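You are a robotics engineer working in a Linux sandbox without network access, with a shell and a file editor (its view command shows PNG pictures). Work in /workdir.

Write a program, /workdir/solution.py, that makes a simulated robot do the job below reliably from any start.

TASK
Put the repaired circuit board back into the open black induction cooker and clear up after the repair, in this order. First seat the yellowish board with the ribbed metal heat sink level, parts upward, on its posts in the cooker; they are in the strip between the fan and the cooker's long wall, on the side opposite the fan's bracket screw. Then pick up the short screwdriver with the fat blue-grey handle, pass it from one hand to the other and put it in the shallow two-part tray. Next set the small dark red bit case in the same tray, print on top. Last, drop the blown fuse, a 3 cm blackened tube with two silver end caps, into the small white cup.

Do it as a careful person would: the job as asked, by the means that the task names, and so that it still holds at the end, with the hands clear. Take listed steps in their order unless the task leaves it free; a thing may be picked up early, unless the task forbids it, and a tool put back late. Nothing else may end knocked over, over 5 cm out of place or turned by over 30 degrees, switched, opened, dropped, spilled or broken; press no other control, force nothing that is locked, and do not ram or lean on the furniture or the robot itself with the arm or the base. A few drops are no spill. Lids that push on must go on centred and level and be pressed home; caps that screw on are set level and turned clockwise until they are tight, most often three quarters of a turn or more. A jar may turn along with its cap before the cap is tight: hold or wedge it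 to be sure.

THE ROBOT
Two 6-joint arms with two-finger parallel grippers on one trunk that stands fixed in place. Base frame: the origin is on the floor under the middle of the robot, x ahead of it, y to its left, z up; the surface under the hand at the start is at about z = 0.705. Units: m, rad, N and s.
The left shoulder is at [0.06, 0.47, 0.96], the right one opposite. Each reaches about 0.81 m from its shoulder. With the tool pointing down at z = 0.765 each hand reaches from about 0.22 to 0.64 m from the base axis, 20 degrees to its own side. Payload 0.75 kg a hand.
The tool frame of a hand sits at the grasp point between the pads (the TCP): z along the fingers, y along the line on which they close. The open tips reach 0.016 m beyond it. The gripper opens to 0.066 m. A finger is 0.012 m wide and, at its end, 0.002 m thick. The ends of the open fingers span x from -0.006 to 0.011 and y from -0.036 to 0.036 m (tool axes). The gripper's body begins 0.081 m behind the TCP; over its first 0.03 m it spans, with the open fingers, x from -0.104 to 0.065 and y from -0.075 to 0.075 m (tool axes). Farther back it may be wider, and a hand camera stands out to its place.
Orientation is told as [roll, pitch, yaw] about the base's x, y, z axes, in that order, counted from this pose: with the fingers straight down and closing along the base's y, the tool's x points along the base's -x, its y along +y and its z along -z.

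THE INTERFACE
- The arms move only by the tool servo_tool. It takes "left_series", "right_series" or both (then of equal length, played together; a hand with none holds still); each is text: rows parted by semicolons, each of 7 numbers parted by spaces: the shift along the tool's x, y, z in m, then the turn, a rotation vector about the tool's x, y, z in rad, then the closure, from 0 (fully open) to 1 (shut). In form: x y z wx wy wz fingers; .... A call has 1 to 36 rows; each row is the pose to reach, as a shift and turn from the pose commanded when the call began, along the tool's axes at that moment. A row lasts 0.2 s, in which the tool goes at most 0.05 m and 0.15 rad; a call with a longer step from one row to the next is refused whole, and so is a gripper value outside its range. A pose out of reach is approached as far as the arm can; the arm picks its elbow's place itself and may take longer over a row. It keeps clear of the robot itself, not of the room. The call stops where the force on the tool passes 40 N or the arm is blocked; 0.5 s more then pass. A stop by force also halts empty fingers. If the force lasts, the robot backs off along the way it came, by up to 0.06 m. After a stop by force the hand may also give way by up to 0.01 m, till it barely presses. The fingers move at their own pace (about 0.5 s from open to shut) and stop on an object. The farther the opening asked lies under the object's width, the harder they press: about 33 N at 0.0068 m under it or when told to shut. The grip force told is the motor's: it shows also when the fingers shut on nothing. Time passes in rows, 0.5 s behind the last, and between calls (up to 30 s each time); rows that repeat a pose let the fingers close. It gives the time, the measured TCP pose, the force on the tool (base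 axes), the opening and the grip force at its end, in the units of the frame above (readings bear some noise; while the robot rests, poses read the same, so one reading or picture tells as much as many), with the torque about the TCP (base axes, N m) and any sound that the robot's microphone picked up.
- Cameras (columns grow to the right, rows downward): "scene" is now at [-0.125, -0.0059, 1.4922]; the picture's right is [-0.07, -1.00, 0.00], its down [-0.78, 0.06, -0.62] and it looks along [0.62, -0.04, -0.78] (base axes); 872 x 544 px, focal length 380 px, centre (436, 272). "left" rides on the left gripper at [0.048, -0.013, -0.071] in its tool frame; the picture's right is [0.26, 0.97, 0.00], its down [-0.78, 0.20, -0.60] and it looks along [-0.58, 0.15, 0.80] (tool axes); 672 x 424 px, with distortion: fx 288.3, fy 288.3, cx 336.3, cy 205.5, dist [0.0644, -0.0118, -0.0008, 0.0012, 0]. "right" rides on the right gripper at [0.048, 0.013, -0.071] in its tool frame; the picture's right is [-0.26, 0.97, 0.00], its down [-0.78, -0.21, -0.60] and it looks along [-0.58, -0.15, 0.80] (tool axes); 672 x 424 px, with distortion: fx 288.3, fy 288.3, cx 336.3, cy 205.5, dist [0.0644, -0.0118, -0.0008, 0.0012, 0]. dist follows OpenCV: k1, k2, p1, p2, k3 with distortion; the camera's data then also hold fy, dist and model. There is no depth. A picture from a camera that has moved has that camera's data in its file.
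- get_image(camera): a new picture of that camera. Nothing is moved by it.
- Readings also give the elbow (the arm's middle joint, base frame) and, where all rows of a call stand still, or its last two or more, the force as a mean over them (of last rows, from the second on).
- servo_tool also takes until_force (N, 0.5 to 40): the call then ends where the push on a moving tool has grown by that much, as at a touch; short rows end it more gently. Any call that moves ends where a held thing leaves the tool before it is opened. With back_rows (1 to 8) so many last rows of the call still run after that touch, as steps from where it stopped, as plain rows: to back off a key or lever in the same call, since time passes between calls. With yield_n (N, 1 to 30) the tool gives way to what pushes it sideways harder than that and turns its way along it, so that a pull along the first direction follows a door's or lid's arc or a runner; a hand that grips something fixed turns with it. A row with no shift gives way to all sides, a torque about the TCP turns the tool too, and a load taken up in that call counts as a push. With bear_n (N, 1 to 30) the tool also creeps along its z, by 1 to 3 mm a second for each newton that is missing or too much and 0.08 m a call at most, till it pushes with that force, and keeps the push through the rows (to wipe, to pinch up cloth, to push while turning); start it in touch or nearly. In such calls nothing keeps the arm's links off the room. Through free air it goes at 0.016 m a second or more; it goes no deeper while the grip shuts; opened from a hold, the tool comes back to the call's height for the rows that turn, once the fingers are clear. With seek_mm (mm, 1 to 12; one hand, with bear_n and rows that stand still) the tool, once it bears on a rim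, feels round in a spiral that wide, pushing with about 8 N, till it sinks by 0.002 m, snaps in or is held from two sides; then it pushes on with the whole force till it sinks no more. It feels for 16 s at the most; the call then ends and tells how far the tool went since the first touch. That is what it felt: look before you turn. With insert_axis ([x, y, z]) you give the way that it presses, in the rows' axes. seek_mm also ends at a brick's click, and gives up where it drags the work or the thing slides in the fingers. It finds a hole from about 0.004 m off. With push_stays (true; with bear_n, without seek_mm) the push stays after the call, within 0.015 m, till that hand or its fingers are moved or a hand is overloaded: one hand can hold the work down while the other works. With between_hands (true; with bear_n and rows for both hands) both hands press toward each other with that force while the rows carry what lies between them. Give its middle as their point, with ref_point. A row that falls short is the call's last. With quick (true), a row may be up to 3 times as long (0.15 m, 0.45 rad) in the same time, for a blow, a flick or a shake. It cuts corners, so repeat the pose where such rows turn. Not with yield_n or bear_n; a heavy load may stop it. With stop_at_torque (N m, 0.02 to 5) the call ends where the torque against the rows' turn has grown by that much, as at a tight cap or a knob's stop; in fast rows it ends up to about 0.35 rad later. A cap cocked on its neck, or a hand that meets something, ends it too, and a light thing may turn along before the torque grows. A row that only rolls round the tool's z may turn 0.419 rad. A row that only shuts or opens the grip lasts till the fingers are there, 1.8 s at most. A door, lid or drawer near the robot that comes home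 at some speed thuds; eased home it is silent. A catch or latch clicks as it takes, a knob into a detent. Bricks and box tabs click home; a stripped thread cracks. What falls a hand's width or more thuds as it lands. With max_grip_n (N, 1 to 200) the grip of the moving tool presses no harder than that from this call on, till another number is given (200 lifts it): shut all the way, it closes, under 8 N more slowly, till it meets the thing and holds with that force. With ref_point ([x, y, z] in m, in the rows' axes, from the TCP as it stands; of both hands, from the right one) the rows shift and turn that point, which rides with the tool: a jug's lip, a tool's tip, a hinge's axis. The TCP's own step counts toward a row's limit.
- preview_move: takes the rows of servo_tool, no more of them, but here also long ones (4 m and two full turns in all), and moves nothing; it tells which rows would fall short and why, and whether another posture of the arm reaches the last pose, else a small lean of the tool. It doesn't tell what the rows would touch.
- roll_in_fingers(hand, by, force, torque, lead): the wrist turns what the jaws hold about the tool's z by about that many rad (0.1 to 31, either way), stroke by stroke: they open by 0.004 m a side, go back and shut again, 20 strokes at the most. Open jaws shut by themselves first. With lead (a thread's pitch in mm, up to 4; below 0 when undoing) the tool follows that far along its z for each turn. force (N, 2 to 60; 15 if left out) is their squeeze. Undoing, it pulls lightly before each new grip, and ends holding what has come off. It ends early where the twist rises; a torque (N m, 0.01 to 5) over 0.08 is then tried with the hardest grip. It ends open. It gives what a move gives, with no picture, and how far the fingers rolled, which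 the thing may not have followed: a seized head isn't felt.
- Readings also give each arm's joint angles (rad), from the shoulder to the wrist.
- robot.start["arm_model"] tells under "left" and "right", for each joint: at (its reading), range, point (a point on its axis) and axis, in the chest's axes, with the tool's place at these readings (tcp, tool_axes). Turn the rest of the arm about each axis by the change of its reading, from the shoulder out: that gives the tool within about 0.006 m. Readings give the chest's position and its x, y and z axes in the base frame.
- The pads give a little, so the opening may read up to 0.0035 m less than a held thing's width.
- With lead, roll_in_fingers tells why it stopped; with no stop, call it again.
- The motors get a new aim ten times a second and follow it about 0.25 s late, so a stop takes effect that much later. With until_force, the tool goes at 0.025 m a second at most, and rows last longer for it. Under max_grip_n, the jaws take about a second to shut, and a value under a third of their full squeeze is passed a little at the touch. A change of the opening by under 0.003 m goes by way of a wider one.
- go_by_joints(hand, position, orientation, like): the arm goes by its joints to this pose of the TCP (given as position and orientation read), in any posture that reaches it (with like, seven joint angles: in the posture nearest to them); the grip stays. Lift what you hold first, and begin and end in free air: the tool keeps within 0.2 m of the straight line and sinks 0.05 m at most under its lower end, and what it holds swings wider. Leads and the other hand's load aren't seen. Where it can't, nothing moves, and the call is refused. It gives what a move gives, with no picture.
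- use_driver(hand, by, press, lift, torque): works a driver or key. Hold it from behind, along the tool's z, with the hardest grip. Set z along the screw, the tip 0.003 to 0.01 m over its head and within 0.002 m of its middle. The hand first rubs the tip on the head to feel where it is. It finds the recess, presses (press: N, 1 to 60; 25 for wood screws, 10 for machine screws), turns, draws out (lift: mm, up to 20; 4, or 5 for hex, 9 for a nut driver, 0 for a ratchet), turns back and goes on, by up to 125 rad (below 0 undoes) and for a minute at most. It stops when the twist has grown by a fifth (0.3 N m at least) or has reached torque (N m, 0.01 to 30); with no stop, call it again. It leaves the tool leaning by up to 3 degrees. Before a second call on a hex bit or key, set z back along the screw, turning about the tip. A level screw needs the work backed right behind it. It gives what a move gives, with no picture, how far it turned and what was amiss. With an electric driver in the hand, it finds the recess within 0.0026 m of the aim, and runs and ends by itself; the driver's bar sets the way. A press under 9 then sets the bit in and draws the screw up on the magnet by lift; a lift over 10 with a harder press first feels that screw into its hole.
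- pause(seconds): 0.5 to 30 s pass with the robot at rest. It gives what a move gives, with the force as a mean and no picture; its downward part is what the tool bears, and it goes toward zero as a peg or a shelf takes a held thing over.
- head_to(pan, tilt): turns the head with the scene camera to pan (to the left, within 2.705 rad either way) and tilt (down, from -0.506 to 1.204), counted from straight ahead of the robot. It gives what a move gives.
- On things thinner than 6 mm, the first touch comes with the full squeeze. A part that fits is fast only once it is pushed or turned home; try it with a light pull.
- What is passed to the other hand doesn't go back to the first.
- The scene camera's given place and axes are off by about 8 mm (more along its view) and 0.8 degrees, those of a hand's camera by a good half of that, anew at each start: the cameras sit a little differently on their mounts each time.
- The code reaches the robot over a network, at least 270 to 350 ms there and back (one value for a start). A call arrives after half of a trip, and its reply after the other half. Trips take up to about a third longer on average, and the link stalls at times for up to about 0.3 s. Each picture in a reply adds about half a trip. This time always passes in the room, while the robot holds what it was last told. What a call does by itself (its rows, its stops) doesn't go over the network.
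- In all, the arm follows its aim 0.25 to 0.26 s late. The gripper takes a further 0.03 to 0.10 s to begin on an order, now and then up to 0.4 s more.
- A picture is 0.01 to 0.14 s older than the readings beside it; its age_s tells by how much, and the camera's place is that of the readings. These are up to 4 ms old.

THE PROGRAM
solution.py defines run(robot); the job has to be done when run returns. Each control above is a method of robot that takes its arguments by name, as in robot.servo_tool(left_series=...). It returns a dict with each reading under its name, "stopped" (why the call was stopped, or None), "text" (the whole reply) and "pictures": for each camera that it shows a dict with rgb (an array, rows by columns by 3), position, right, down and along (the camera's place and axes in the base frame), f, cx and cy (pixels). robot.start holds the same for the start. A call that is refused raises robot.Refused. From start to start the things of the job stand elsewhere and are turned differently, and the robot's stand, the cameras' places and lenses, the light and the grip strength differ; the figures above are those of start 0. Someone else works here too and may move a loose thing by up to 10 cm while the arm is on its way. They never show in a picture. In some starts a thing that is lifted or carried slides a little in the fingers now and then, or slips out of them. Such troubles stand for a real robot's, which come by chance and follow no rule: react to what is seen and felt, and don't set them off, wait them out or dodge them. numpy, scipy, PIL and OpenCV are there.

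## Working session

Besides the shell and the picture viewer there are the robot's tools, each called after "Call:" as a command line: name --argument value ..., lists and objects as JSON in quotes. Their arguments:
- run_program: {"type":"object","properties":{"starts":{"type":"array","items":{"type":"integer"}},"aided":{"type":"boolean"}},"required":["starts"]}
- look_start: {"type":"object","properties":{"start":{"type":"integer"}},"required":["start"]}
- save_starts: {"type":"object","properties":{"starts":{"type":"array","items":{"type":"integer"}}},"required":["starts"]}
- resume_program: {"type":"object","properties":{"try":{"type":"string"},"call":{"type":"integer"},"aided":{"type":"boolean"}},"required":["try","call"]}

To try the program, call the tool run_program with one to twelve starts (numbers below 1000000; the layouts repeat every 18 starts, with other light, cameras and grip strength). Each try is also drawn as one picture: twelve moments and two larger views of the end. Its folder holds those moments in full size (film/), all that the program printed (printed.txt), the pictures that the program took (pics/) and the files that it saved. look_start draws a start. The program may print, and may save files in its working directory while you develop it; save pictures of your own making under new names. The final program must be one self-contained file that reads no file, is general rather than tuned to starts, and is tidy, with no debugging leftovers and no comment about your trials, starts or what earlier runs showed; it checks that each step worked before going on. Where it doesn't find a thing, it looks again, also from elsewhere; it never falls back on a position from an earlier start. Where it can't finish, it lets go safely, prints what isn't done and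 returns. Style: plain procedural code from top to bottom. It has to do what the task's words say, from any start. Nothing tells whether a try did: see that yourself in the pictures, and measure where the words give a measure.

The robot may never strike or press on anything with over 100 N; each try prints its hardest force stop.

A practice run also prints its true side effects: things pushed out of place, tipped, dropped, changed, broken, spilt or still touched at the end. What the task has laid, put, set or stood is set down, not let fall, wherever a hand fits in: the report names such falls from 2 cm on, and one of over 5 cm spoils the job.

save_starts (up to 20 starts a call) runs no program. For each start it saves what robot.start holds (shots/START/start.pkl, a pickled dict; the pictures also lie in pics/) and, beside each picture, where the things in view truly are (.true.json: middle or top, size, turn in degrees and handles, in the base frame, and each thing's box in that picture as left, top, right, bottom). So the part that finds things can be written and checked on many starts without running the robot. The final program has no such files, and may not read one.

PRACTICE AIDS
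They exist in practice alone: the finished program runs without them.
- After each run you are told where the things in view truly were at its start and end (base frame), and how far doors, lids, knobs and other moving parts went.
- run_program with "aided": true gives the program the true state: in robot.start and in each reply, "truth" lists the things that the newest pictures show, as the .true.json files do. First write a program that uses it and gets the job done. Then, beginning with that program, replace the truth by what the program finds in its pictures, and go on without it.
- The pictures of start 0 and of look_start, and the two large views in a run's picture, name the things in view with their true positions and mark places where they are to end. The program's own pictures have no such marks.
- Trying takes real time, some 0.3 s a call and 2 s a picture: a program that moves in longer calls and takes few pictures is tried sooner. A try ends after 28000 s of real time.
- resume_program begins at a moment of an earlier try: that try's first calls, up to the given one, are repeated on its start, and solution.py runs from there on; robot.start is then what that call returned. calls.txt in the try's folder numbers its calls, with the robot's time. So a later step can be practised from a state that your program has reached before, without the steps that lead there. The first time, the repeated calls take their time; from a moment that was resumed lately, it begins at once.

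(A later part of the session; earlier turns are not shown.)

View /workdir/dev/v.png

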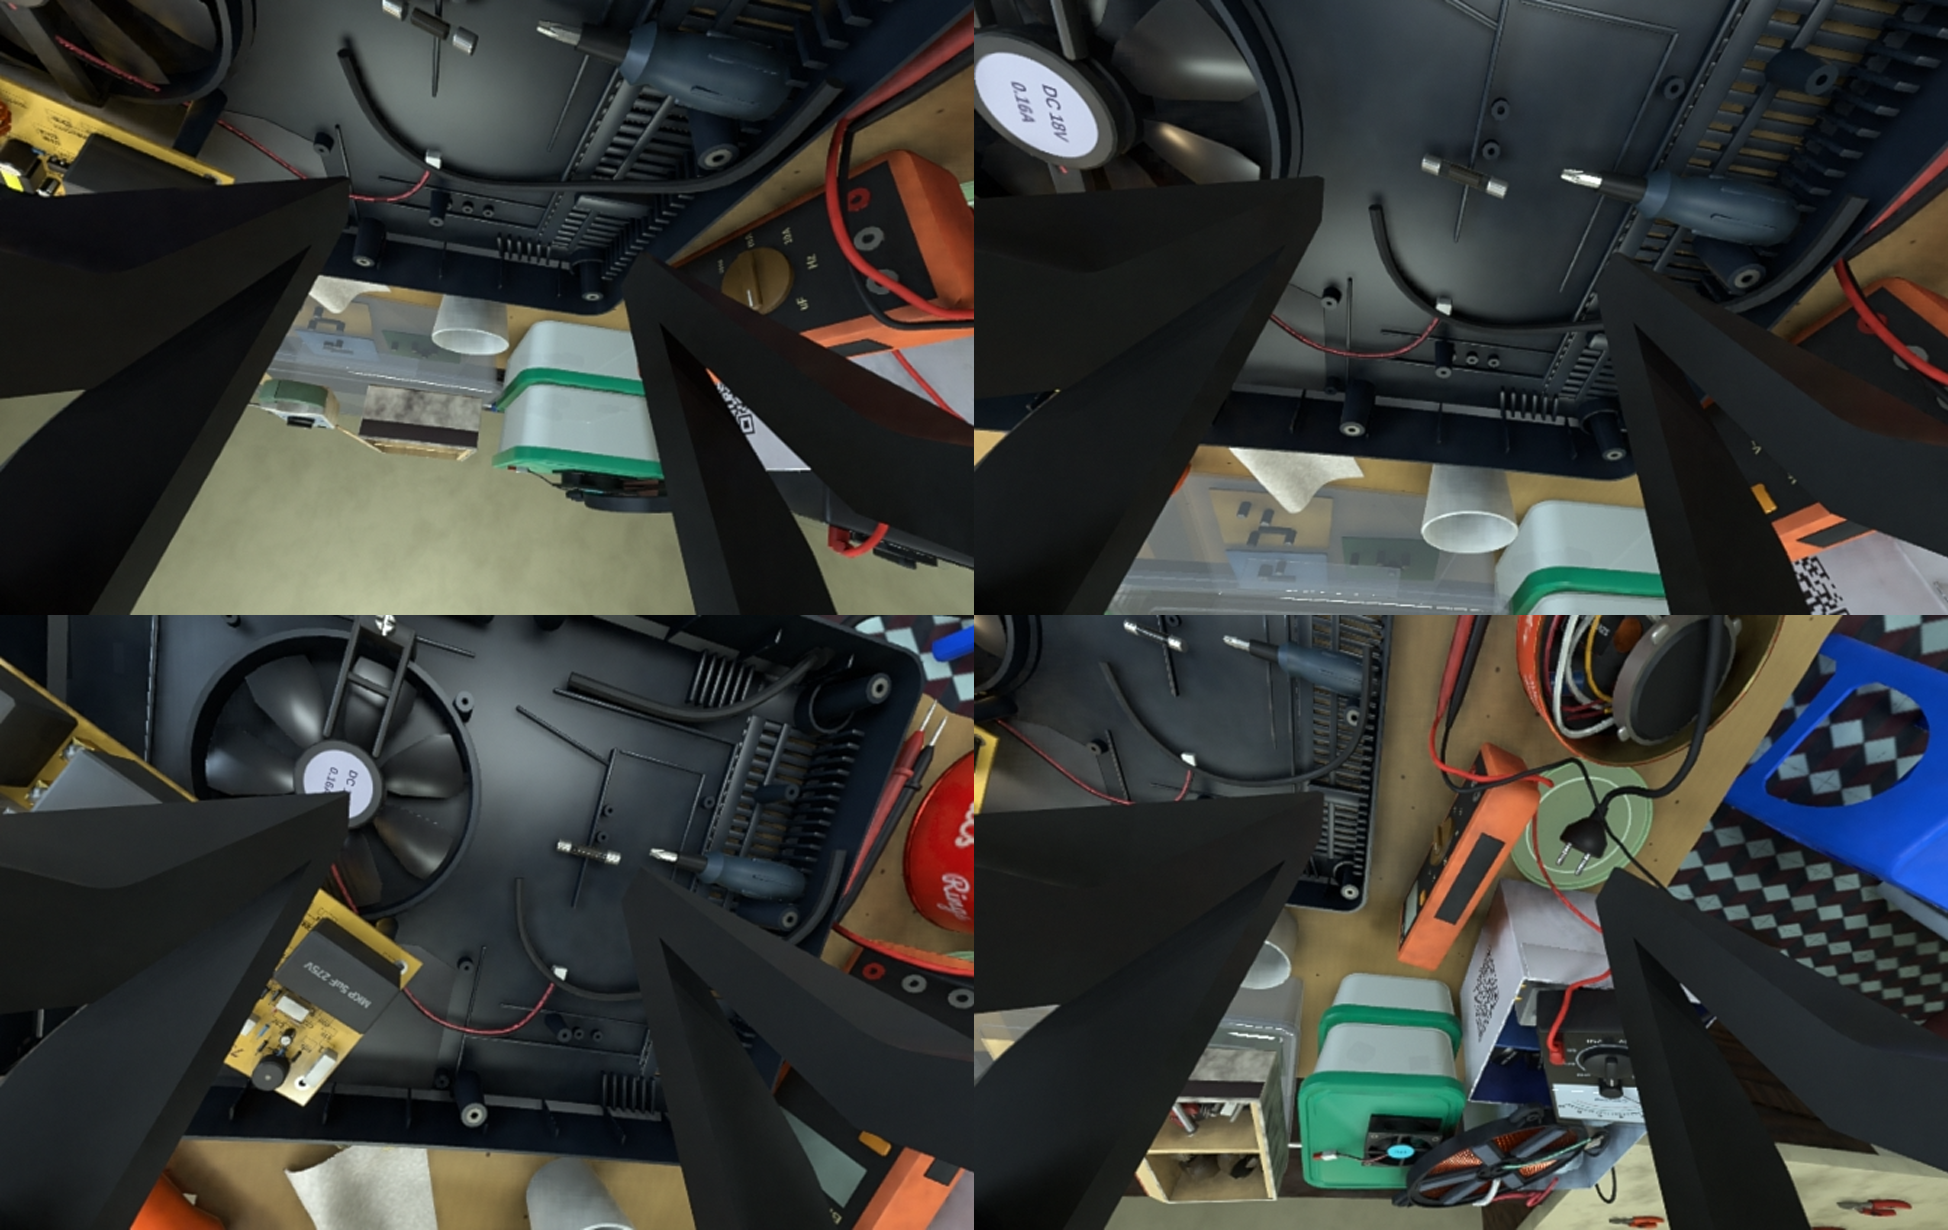

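View /workdir/dev/v2.png

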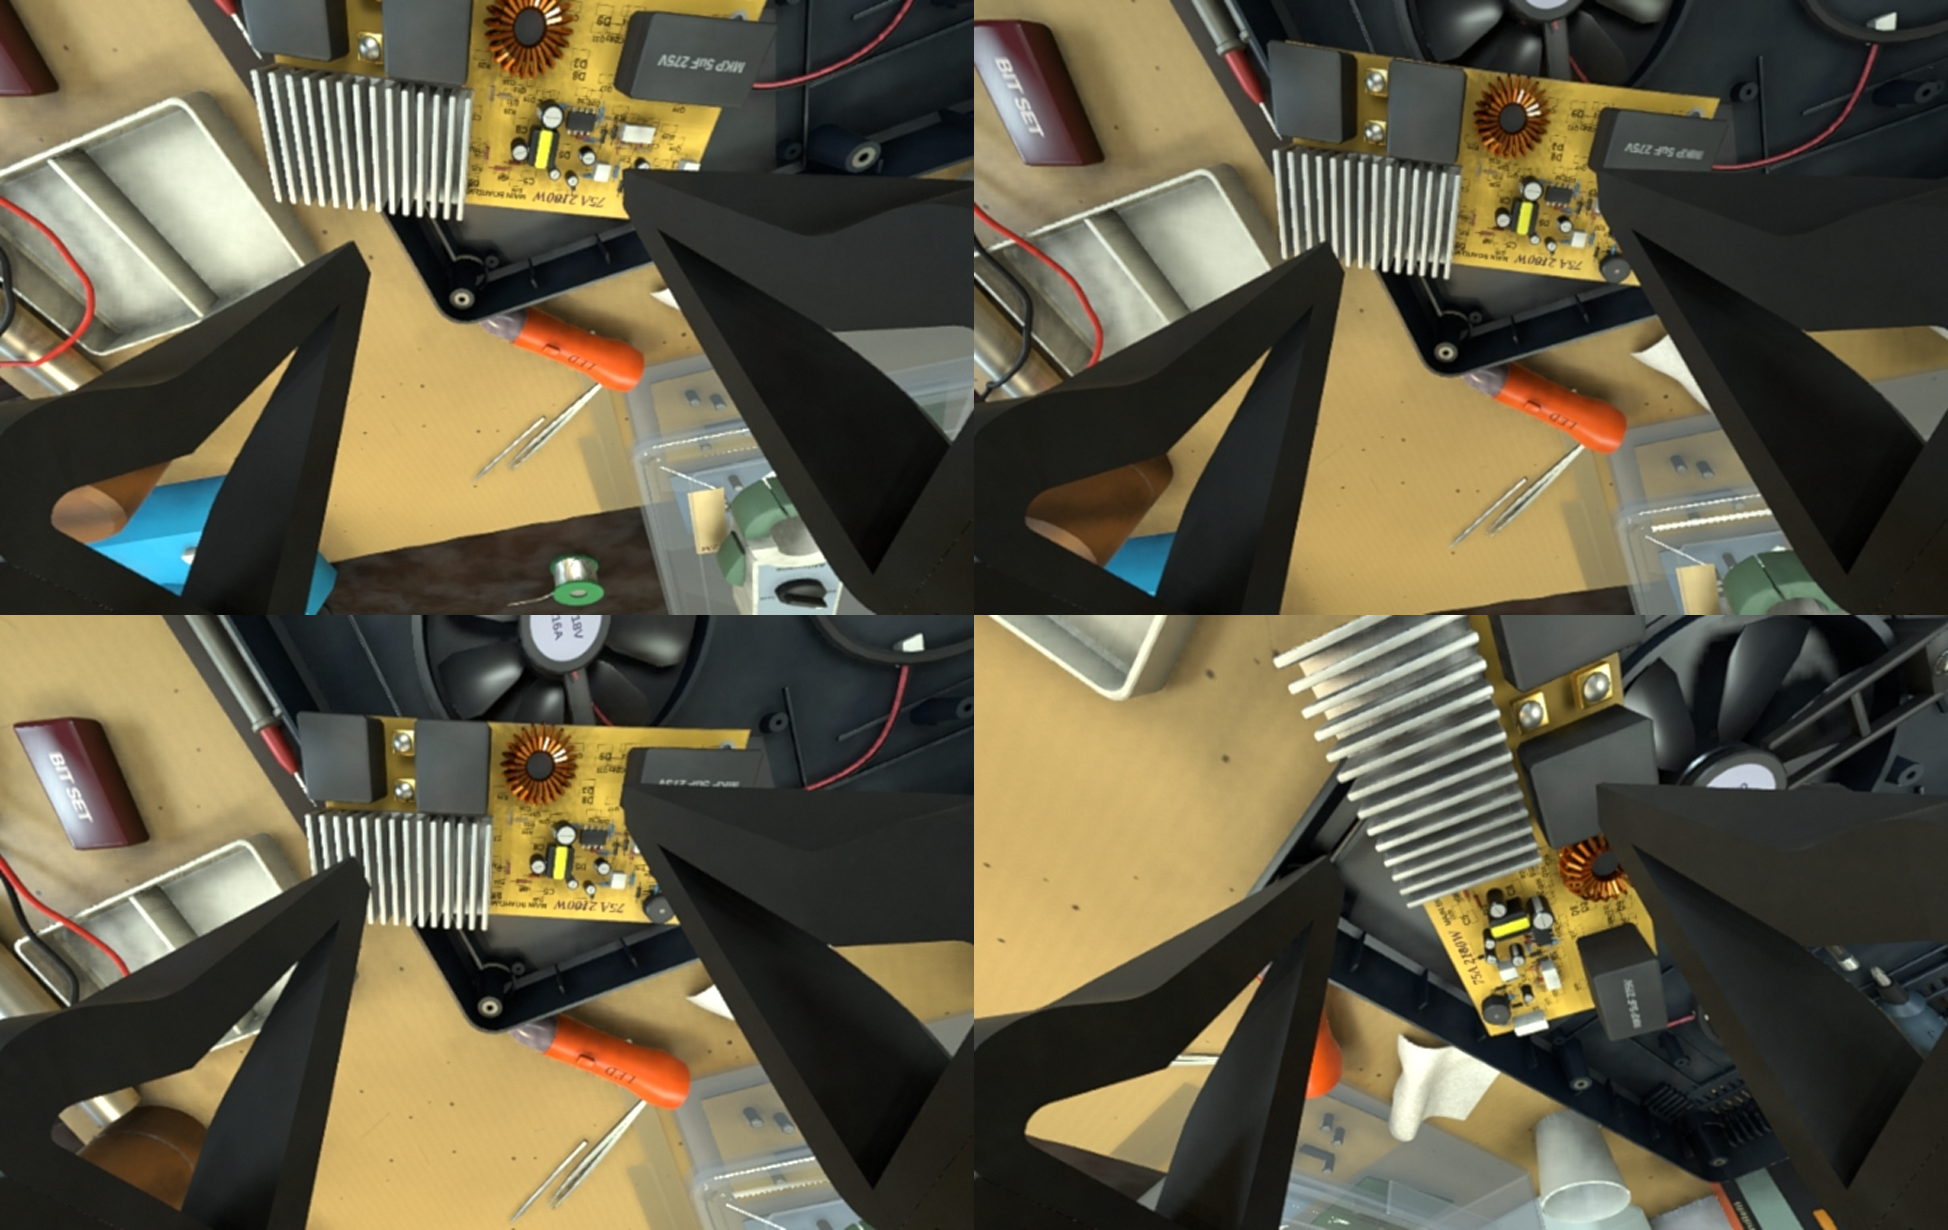

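View /workdir/runs/002_start0/film/04_14s.png

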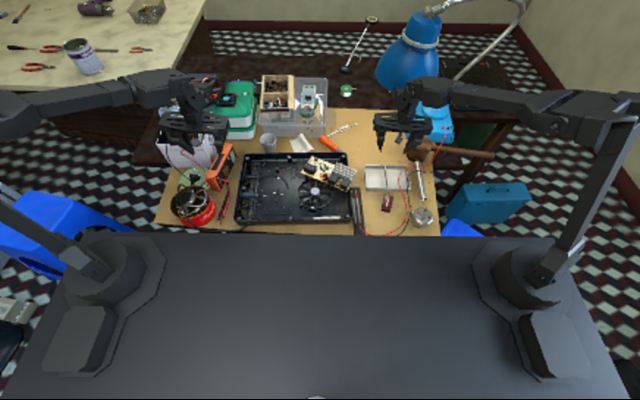

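```bash
cd /workdir; cat > dev/base.py <<'E'
import numpy as np, cv2, pickle
from scipy.spatial.transform import Rotation as Rot
R0 = np.diag([-1.0, 1.0, -1.0])
SIDE = {'left': 1, 'right': -1}
def Rz(a): return Rot.from_rotvec([0,0,a]).as_matrix()
def Ry(a): return Rot.from_rotvec([0,a,0]).as_matrix()
def Rx(a): return Rot.from_rotvec([a,0,0]).as_matrix()
def rot_of(o): return Rot.from_euler('xyz', o).as_matrix() @ R0
def pose(r, h): return np.array(r[h+'_position'], float), rot_of(r[h+'_orientation'])
def qread(r,h):
    q=np.array(r[h+'_joint angles'])[[0,1,3,4,5,6]]
    if h=='left': q=q*[-1,1,1,-1,1,-1]
    return q
UP=np.hypot(0.3,0.06); BEND=np.arctan2(0.06,0.3)
def fk(h,q):
    S=np.array([0.06,0.47*SIDE[h],0.96]); A=Rz(q[0])@Ry(q[1]); e=S+A@[0.06,0,0.3]
    A=A@Ry(q[2]); w=e+A@[0,0,0.3]; R=A@Rz(q[3])@Ry(q[4])@Rz(q[5])
    return w+0.2*R[:,2],R
def ik(h,p,R):
    w=np.array(p)-0.2*R[:,2]-[0.06,0.47*SIDE[h],0.96]
    d=np.linalg.norm(w)
    if d>UP+0.3: return None
    q0=np.arctan2(w[1],w[0]); a=np.arctan2(np.hypot(w[0],w[1]),w[2])
    q1=a-np.arccos((d*d+UP*UP-0.09)/(2*d*UP))-BEND
    q2=np.arccos((d*d-UP*UP-0.09)/(0.6*UP))+BEND
    M=(Rz(q0)@Ry(q1+q2)).T@R
    return np.array([q0,q1,q2,np.arctan2(M[1,2],M[0,2]),np.arccos(M[2,2]),np.arctan2(M[2,1],-M[2,0])])
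S = {'log':[], 'pics':[]}
def init(robot):
    S['r']=robot.start; S['g']={'left':0,'right':0}; S['cmd']={h:pose(robot.start,h) for h in SIDE}
def move(robot, goals, grip=None, step=0.03, turn=0.12, hold=0, **kw):
    n = 1; d = {}
    for h, (p, R) in goals.items():
        p0, Rc = S['cmd'][h]
        dp = Rc.T @ (np.array(p) - p0); w = Rot.from_matrix(Rc.T @ R).as_rotvec()
        d[h] = (dp, w); n = max(n, int(np.ceil(np.linalg.norm(dp)/step)), int(np.ceil(np.linalg.norm(w)/turn)))
        S['cmd'][h]=(np.array(p,float),R)
    a = {}
    for h, (dp, w) in d.items():
        g = S['g'][h] if grip is None else grip
        S['g'][h] = g
        a[h+'_series'] = ';'.join(' '.join('%.6f' % v for v in [*(dp*min(k,n)/n), *(w*min(k,n)/n), g]) for k in range(1, n+1+hold))
    S['r'] = robot.servo_tool(**a, **kw)
    S['log'].append((dict(S['cmd']), S['r']))
    if S['r']['stopped'] or 'reach' in S['r']['text'] or 'clear' in S['r']['text']: print('!!', S['r']['stopped'], [l for l in S['r']['text'].split('\n') if 'reach' in l or 'clear' in l])
    return S['r']
def shot(robot,c):
    q=robot.get_image(camera=c); S['pics'].append((c,q['pictures'][c],S['r'],q.get('truth'))); return q
def keep():
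    pickle.dump((S['log'],S['pics']), open('log.pkl', 'wb'))
E
cat > dev/t1.py <<'E'
exec(open('dev/base.py').read())
np.set_printoptions(precision=4,suppress=True,linewidth=150)
for s in range(0,18,4):
    d=pickle.load(open(f'shots/{s}/start.pkl','rb'))
    for h in SIDE:
        q=qread(d,h); p,R=fk(h,q); P,Q=pose(d,h)
        print(h,p-P,Rot.from_matrix(R@Q.T).as_rotvec(),ik(h,P,Q)-q)
E
python3 dev/t1.py
cat dev/base.py > solution.py; cat >> solution.py <<'E'
def run(robot):
    init(robot)
    move(robot, {'left': ([0.33,0.25,0.95], rot_of([0,0,0])), 'right': ([0.28,-0.25,0.95], rot_of([0,0,0]))})
    base={'left':ik('left',[0.42,0.16,0.86],rot_of([0,-0.2,-0.3])),'right':ik('right',[0.33,-0.22,0.86],rot_of([0,-0.2,0.2]))}
    move(robot,{h:fk(h,base[h]) for h in SIDE})
    for k in range(4): move(robot,{h:fk(h,base[h]) for h in SIDE},hold=3)
    for k in list(range(1,9))+list(range(7,-9,-1))+list(range(-7,1)):
        move(robot,{h:fk(h,base[h]+0.008*k*np.array([1,1,-1,1,1,1])) for h in SIDE})
    rng=np.random.default_rng(0)
    for k in range(30):
        dq=rng.uniform(-0.05,0.05,6)
        move(robot,{h:fk(h,base[h]+dq) for h in SIDE},step=0.01 if k%2 else 0.04)
        if k%3==0: move(robot,{h:fk(h,base[h]+dq) for h in SIDE})
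    keep()
E
```

```text
left [ 0.     -0.0003 -0.0005] [ 0.0021  0.0006 -0.002 ] [ 0.0008 -0.0022  0.0015 -0.0009 -0.0012 -0.0012]
right [ 0.0005  0.0006 -0.0004] [-0.0008 -0.0012  0.0012] [-0.0009 -0.0027  0.0026  0.0014  0.0004  0.0001]
left [0.0005 0.     0.    ] [-0.0002 -0.0014  0.    ] [-0.0004 -0.0003  0.0005 -0.0011  0.0007 -0.0004]
right [-0.0003  0.0001 -0.0002] [-0.0013 -0.0001  0.001 ] [-0.0011 -0.0002 -0.0003  0.0009 -0.0004 -0.0001]
left [ 0.0002 -0.0002 -0.0002] [ 0.0007  0.0008 -0.0012] [ 0.     -0.0019  0.002   0.     -0.0012 -0.0012]
right [ 0.0004  0.0005 -0.0007] [-0.0016 -0.0005  0.002 ] [-0.0004 -0.0035  0.0032  0.0014 -0.0007  0.0014]
left [ 0.0001 -0.0002 -0.0006] [ 0.0011  0.0009 -0.0019] [ 0.0001 -0.0018  0.0007  0.     -0.0004 -0.0019]
right [-0.0004  0.0006 -0.0007] [-0.0002  0.0039  0.002 ] [-0.0002 -0.0026  0.0014 -0.0029 -0.0015  0.0018]
left [ 0.0007 -0.0004  0.0002] [-0.0027 -0.0004 -0.001 ] [-0.0012 -0.0013  0.0028  0.0012  0.0009 -0.0021]
right [ 0.0002 -0.0001 -0.0007] [-0.0003  0.0011 -0.    ] [ 0.0006 -0.0017  0.0001 -0.0004  0.0007  0.0007]
```

Call:
run_program --starts '[2]'

```text
start 2: the program ran to its end; ended at 105 s after 78 calls; force stops 0; side effects: none; picture: runs/003_start2/film.png
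truly, at the start (base frame, m): cooker circuit board middle [0.496, -0.029, 0.756], turned -116.0 degrees; cooker's board posts top [0.541, 0.015, 0.715], turned -88.0 degrees; stubby screwdriver middle [0.422, 0.218, 0.717], turned -90.0 degrees; sorting tray middle [0.519, -0.234, 0.716], turned 1.0 degrees; dark red bit case middle [0.329, -0.165, 0.713], turned 8.0 degrees; blackened fuse middle [0.43, 0.139, 0.716], turned -90.0 degrees; parts washing cup middle [0.64, 0.19, 0.73], turned -90.0 degrees; lamp shade middle [0.655, -0.242, 1.047], turned to -0.0 degrees (shut -25.0, open 25.0); red tester lead middle [0.477, -0.311, 0.733]; black tester lead middle [0.461, -0.323, 0.731]; red-tipped tester probe middle [0.388, -0.123, 0.716], turned 3.0 degrees; fan motor middle [0.339, -0.32, 0.726], turned -70.0 degrees; black-tipped tester probe middle [0.386, -0.11, 0.716], turned 3.0 degrees; flat steel bar middle [0.362, -0.122, 0.708], turned -178.0 degrees; round steel tube middle [0.493, -0.344, 0.716], turned -2.0 degrees; fan bracket screw middle [0.367, 0.023, 0.729], turned -88.0 degrees
truly, at the end (base frame, m): cooker circuit board middle [0.496, -0.029, 0.756], turned -116.0 degrees; cooker's board posts top [0.541, 0.015, 0.715], turned -88.0 degrees; stubby screwdriver middle [0.422, 0.218, 0.717], turned -90.0 degrees; sorting tray middle [0.519, -0.234, 0.716], turned 1.0 degrees; dark red bit case middle [0.329, -0.165, 0.713], turned 8.0 degrees; blackened fuse middle [0.43, 0.139, 0.716], turned -90.0 degrees; parts washing cup middle [0.64, 0.19, 0.73], turned -90.0 degrees; fan motor middle [0.339, -0.32, 0.726], turned -70.0 degrees; induction cooker base middle [0.448, 0.084, 0.725], turned -88.0 degrees; digital multimeter dial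 middle [0.503, 0.317, 0.743], turned to -0.0 degrees (shut 0.0, open 135.0); red-tipped tester probe middle [0.388, -0.123, 0.716], turned 3.0 degrees; flat steel bar middle [0.362, -0.122, 0.708], turned -178.0 degrees; red meter probe middle [0.369, 0.305, 0.71], turned 176.0 degrees; black meter probe middle [0.374, 0.313, 0.71], turned 174.0 degrees; black-tipped tester probe middle [0.386, -0.11, 0.716], turned 3.0 degrees; digital multimeter middle [0.519, 0.333, 0.743], turned 6.0 degrees
truly, parts that move: lamp shade turns from -25 (shut) to 25 (open) degrees: -0 at the start, -0 to -0 on the way, -0 at the end; cooker fan rotor turns from 0 (shut) to 360 (open) degrees: -0 at the start, -0 to -0 on the way, -0 at the end; digital multimeter dial turns from 0 (shut) to 135 (open) degrees: -0 at the start, -0 to -0 on the way, -0 at the end
```

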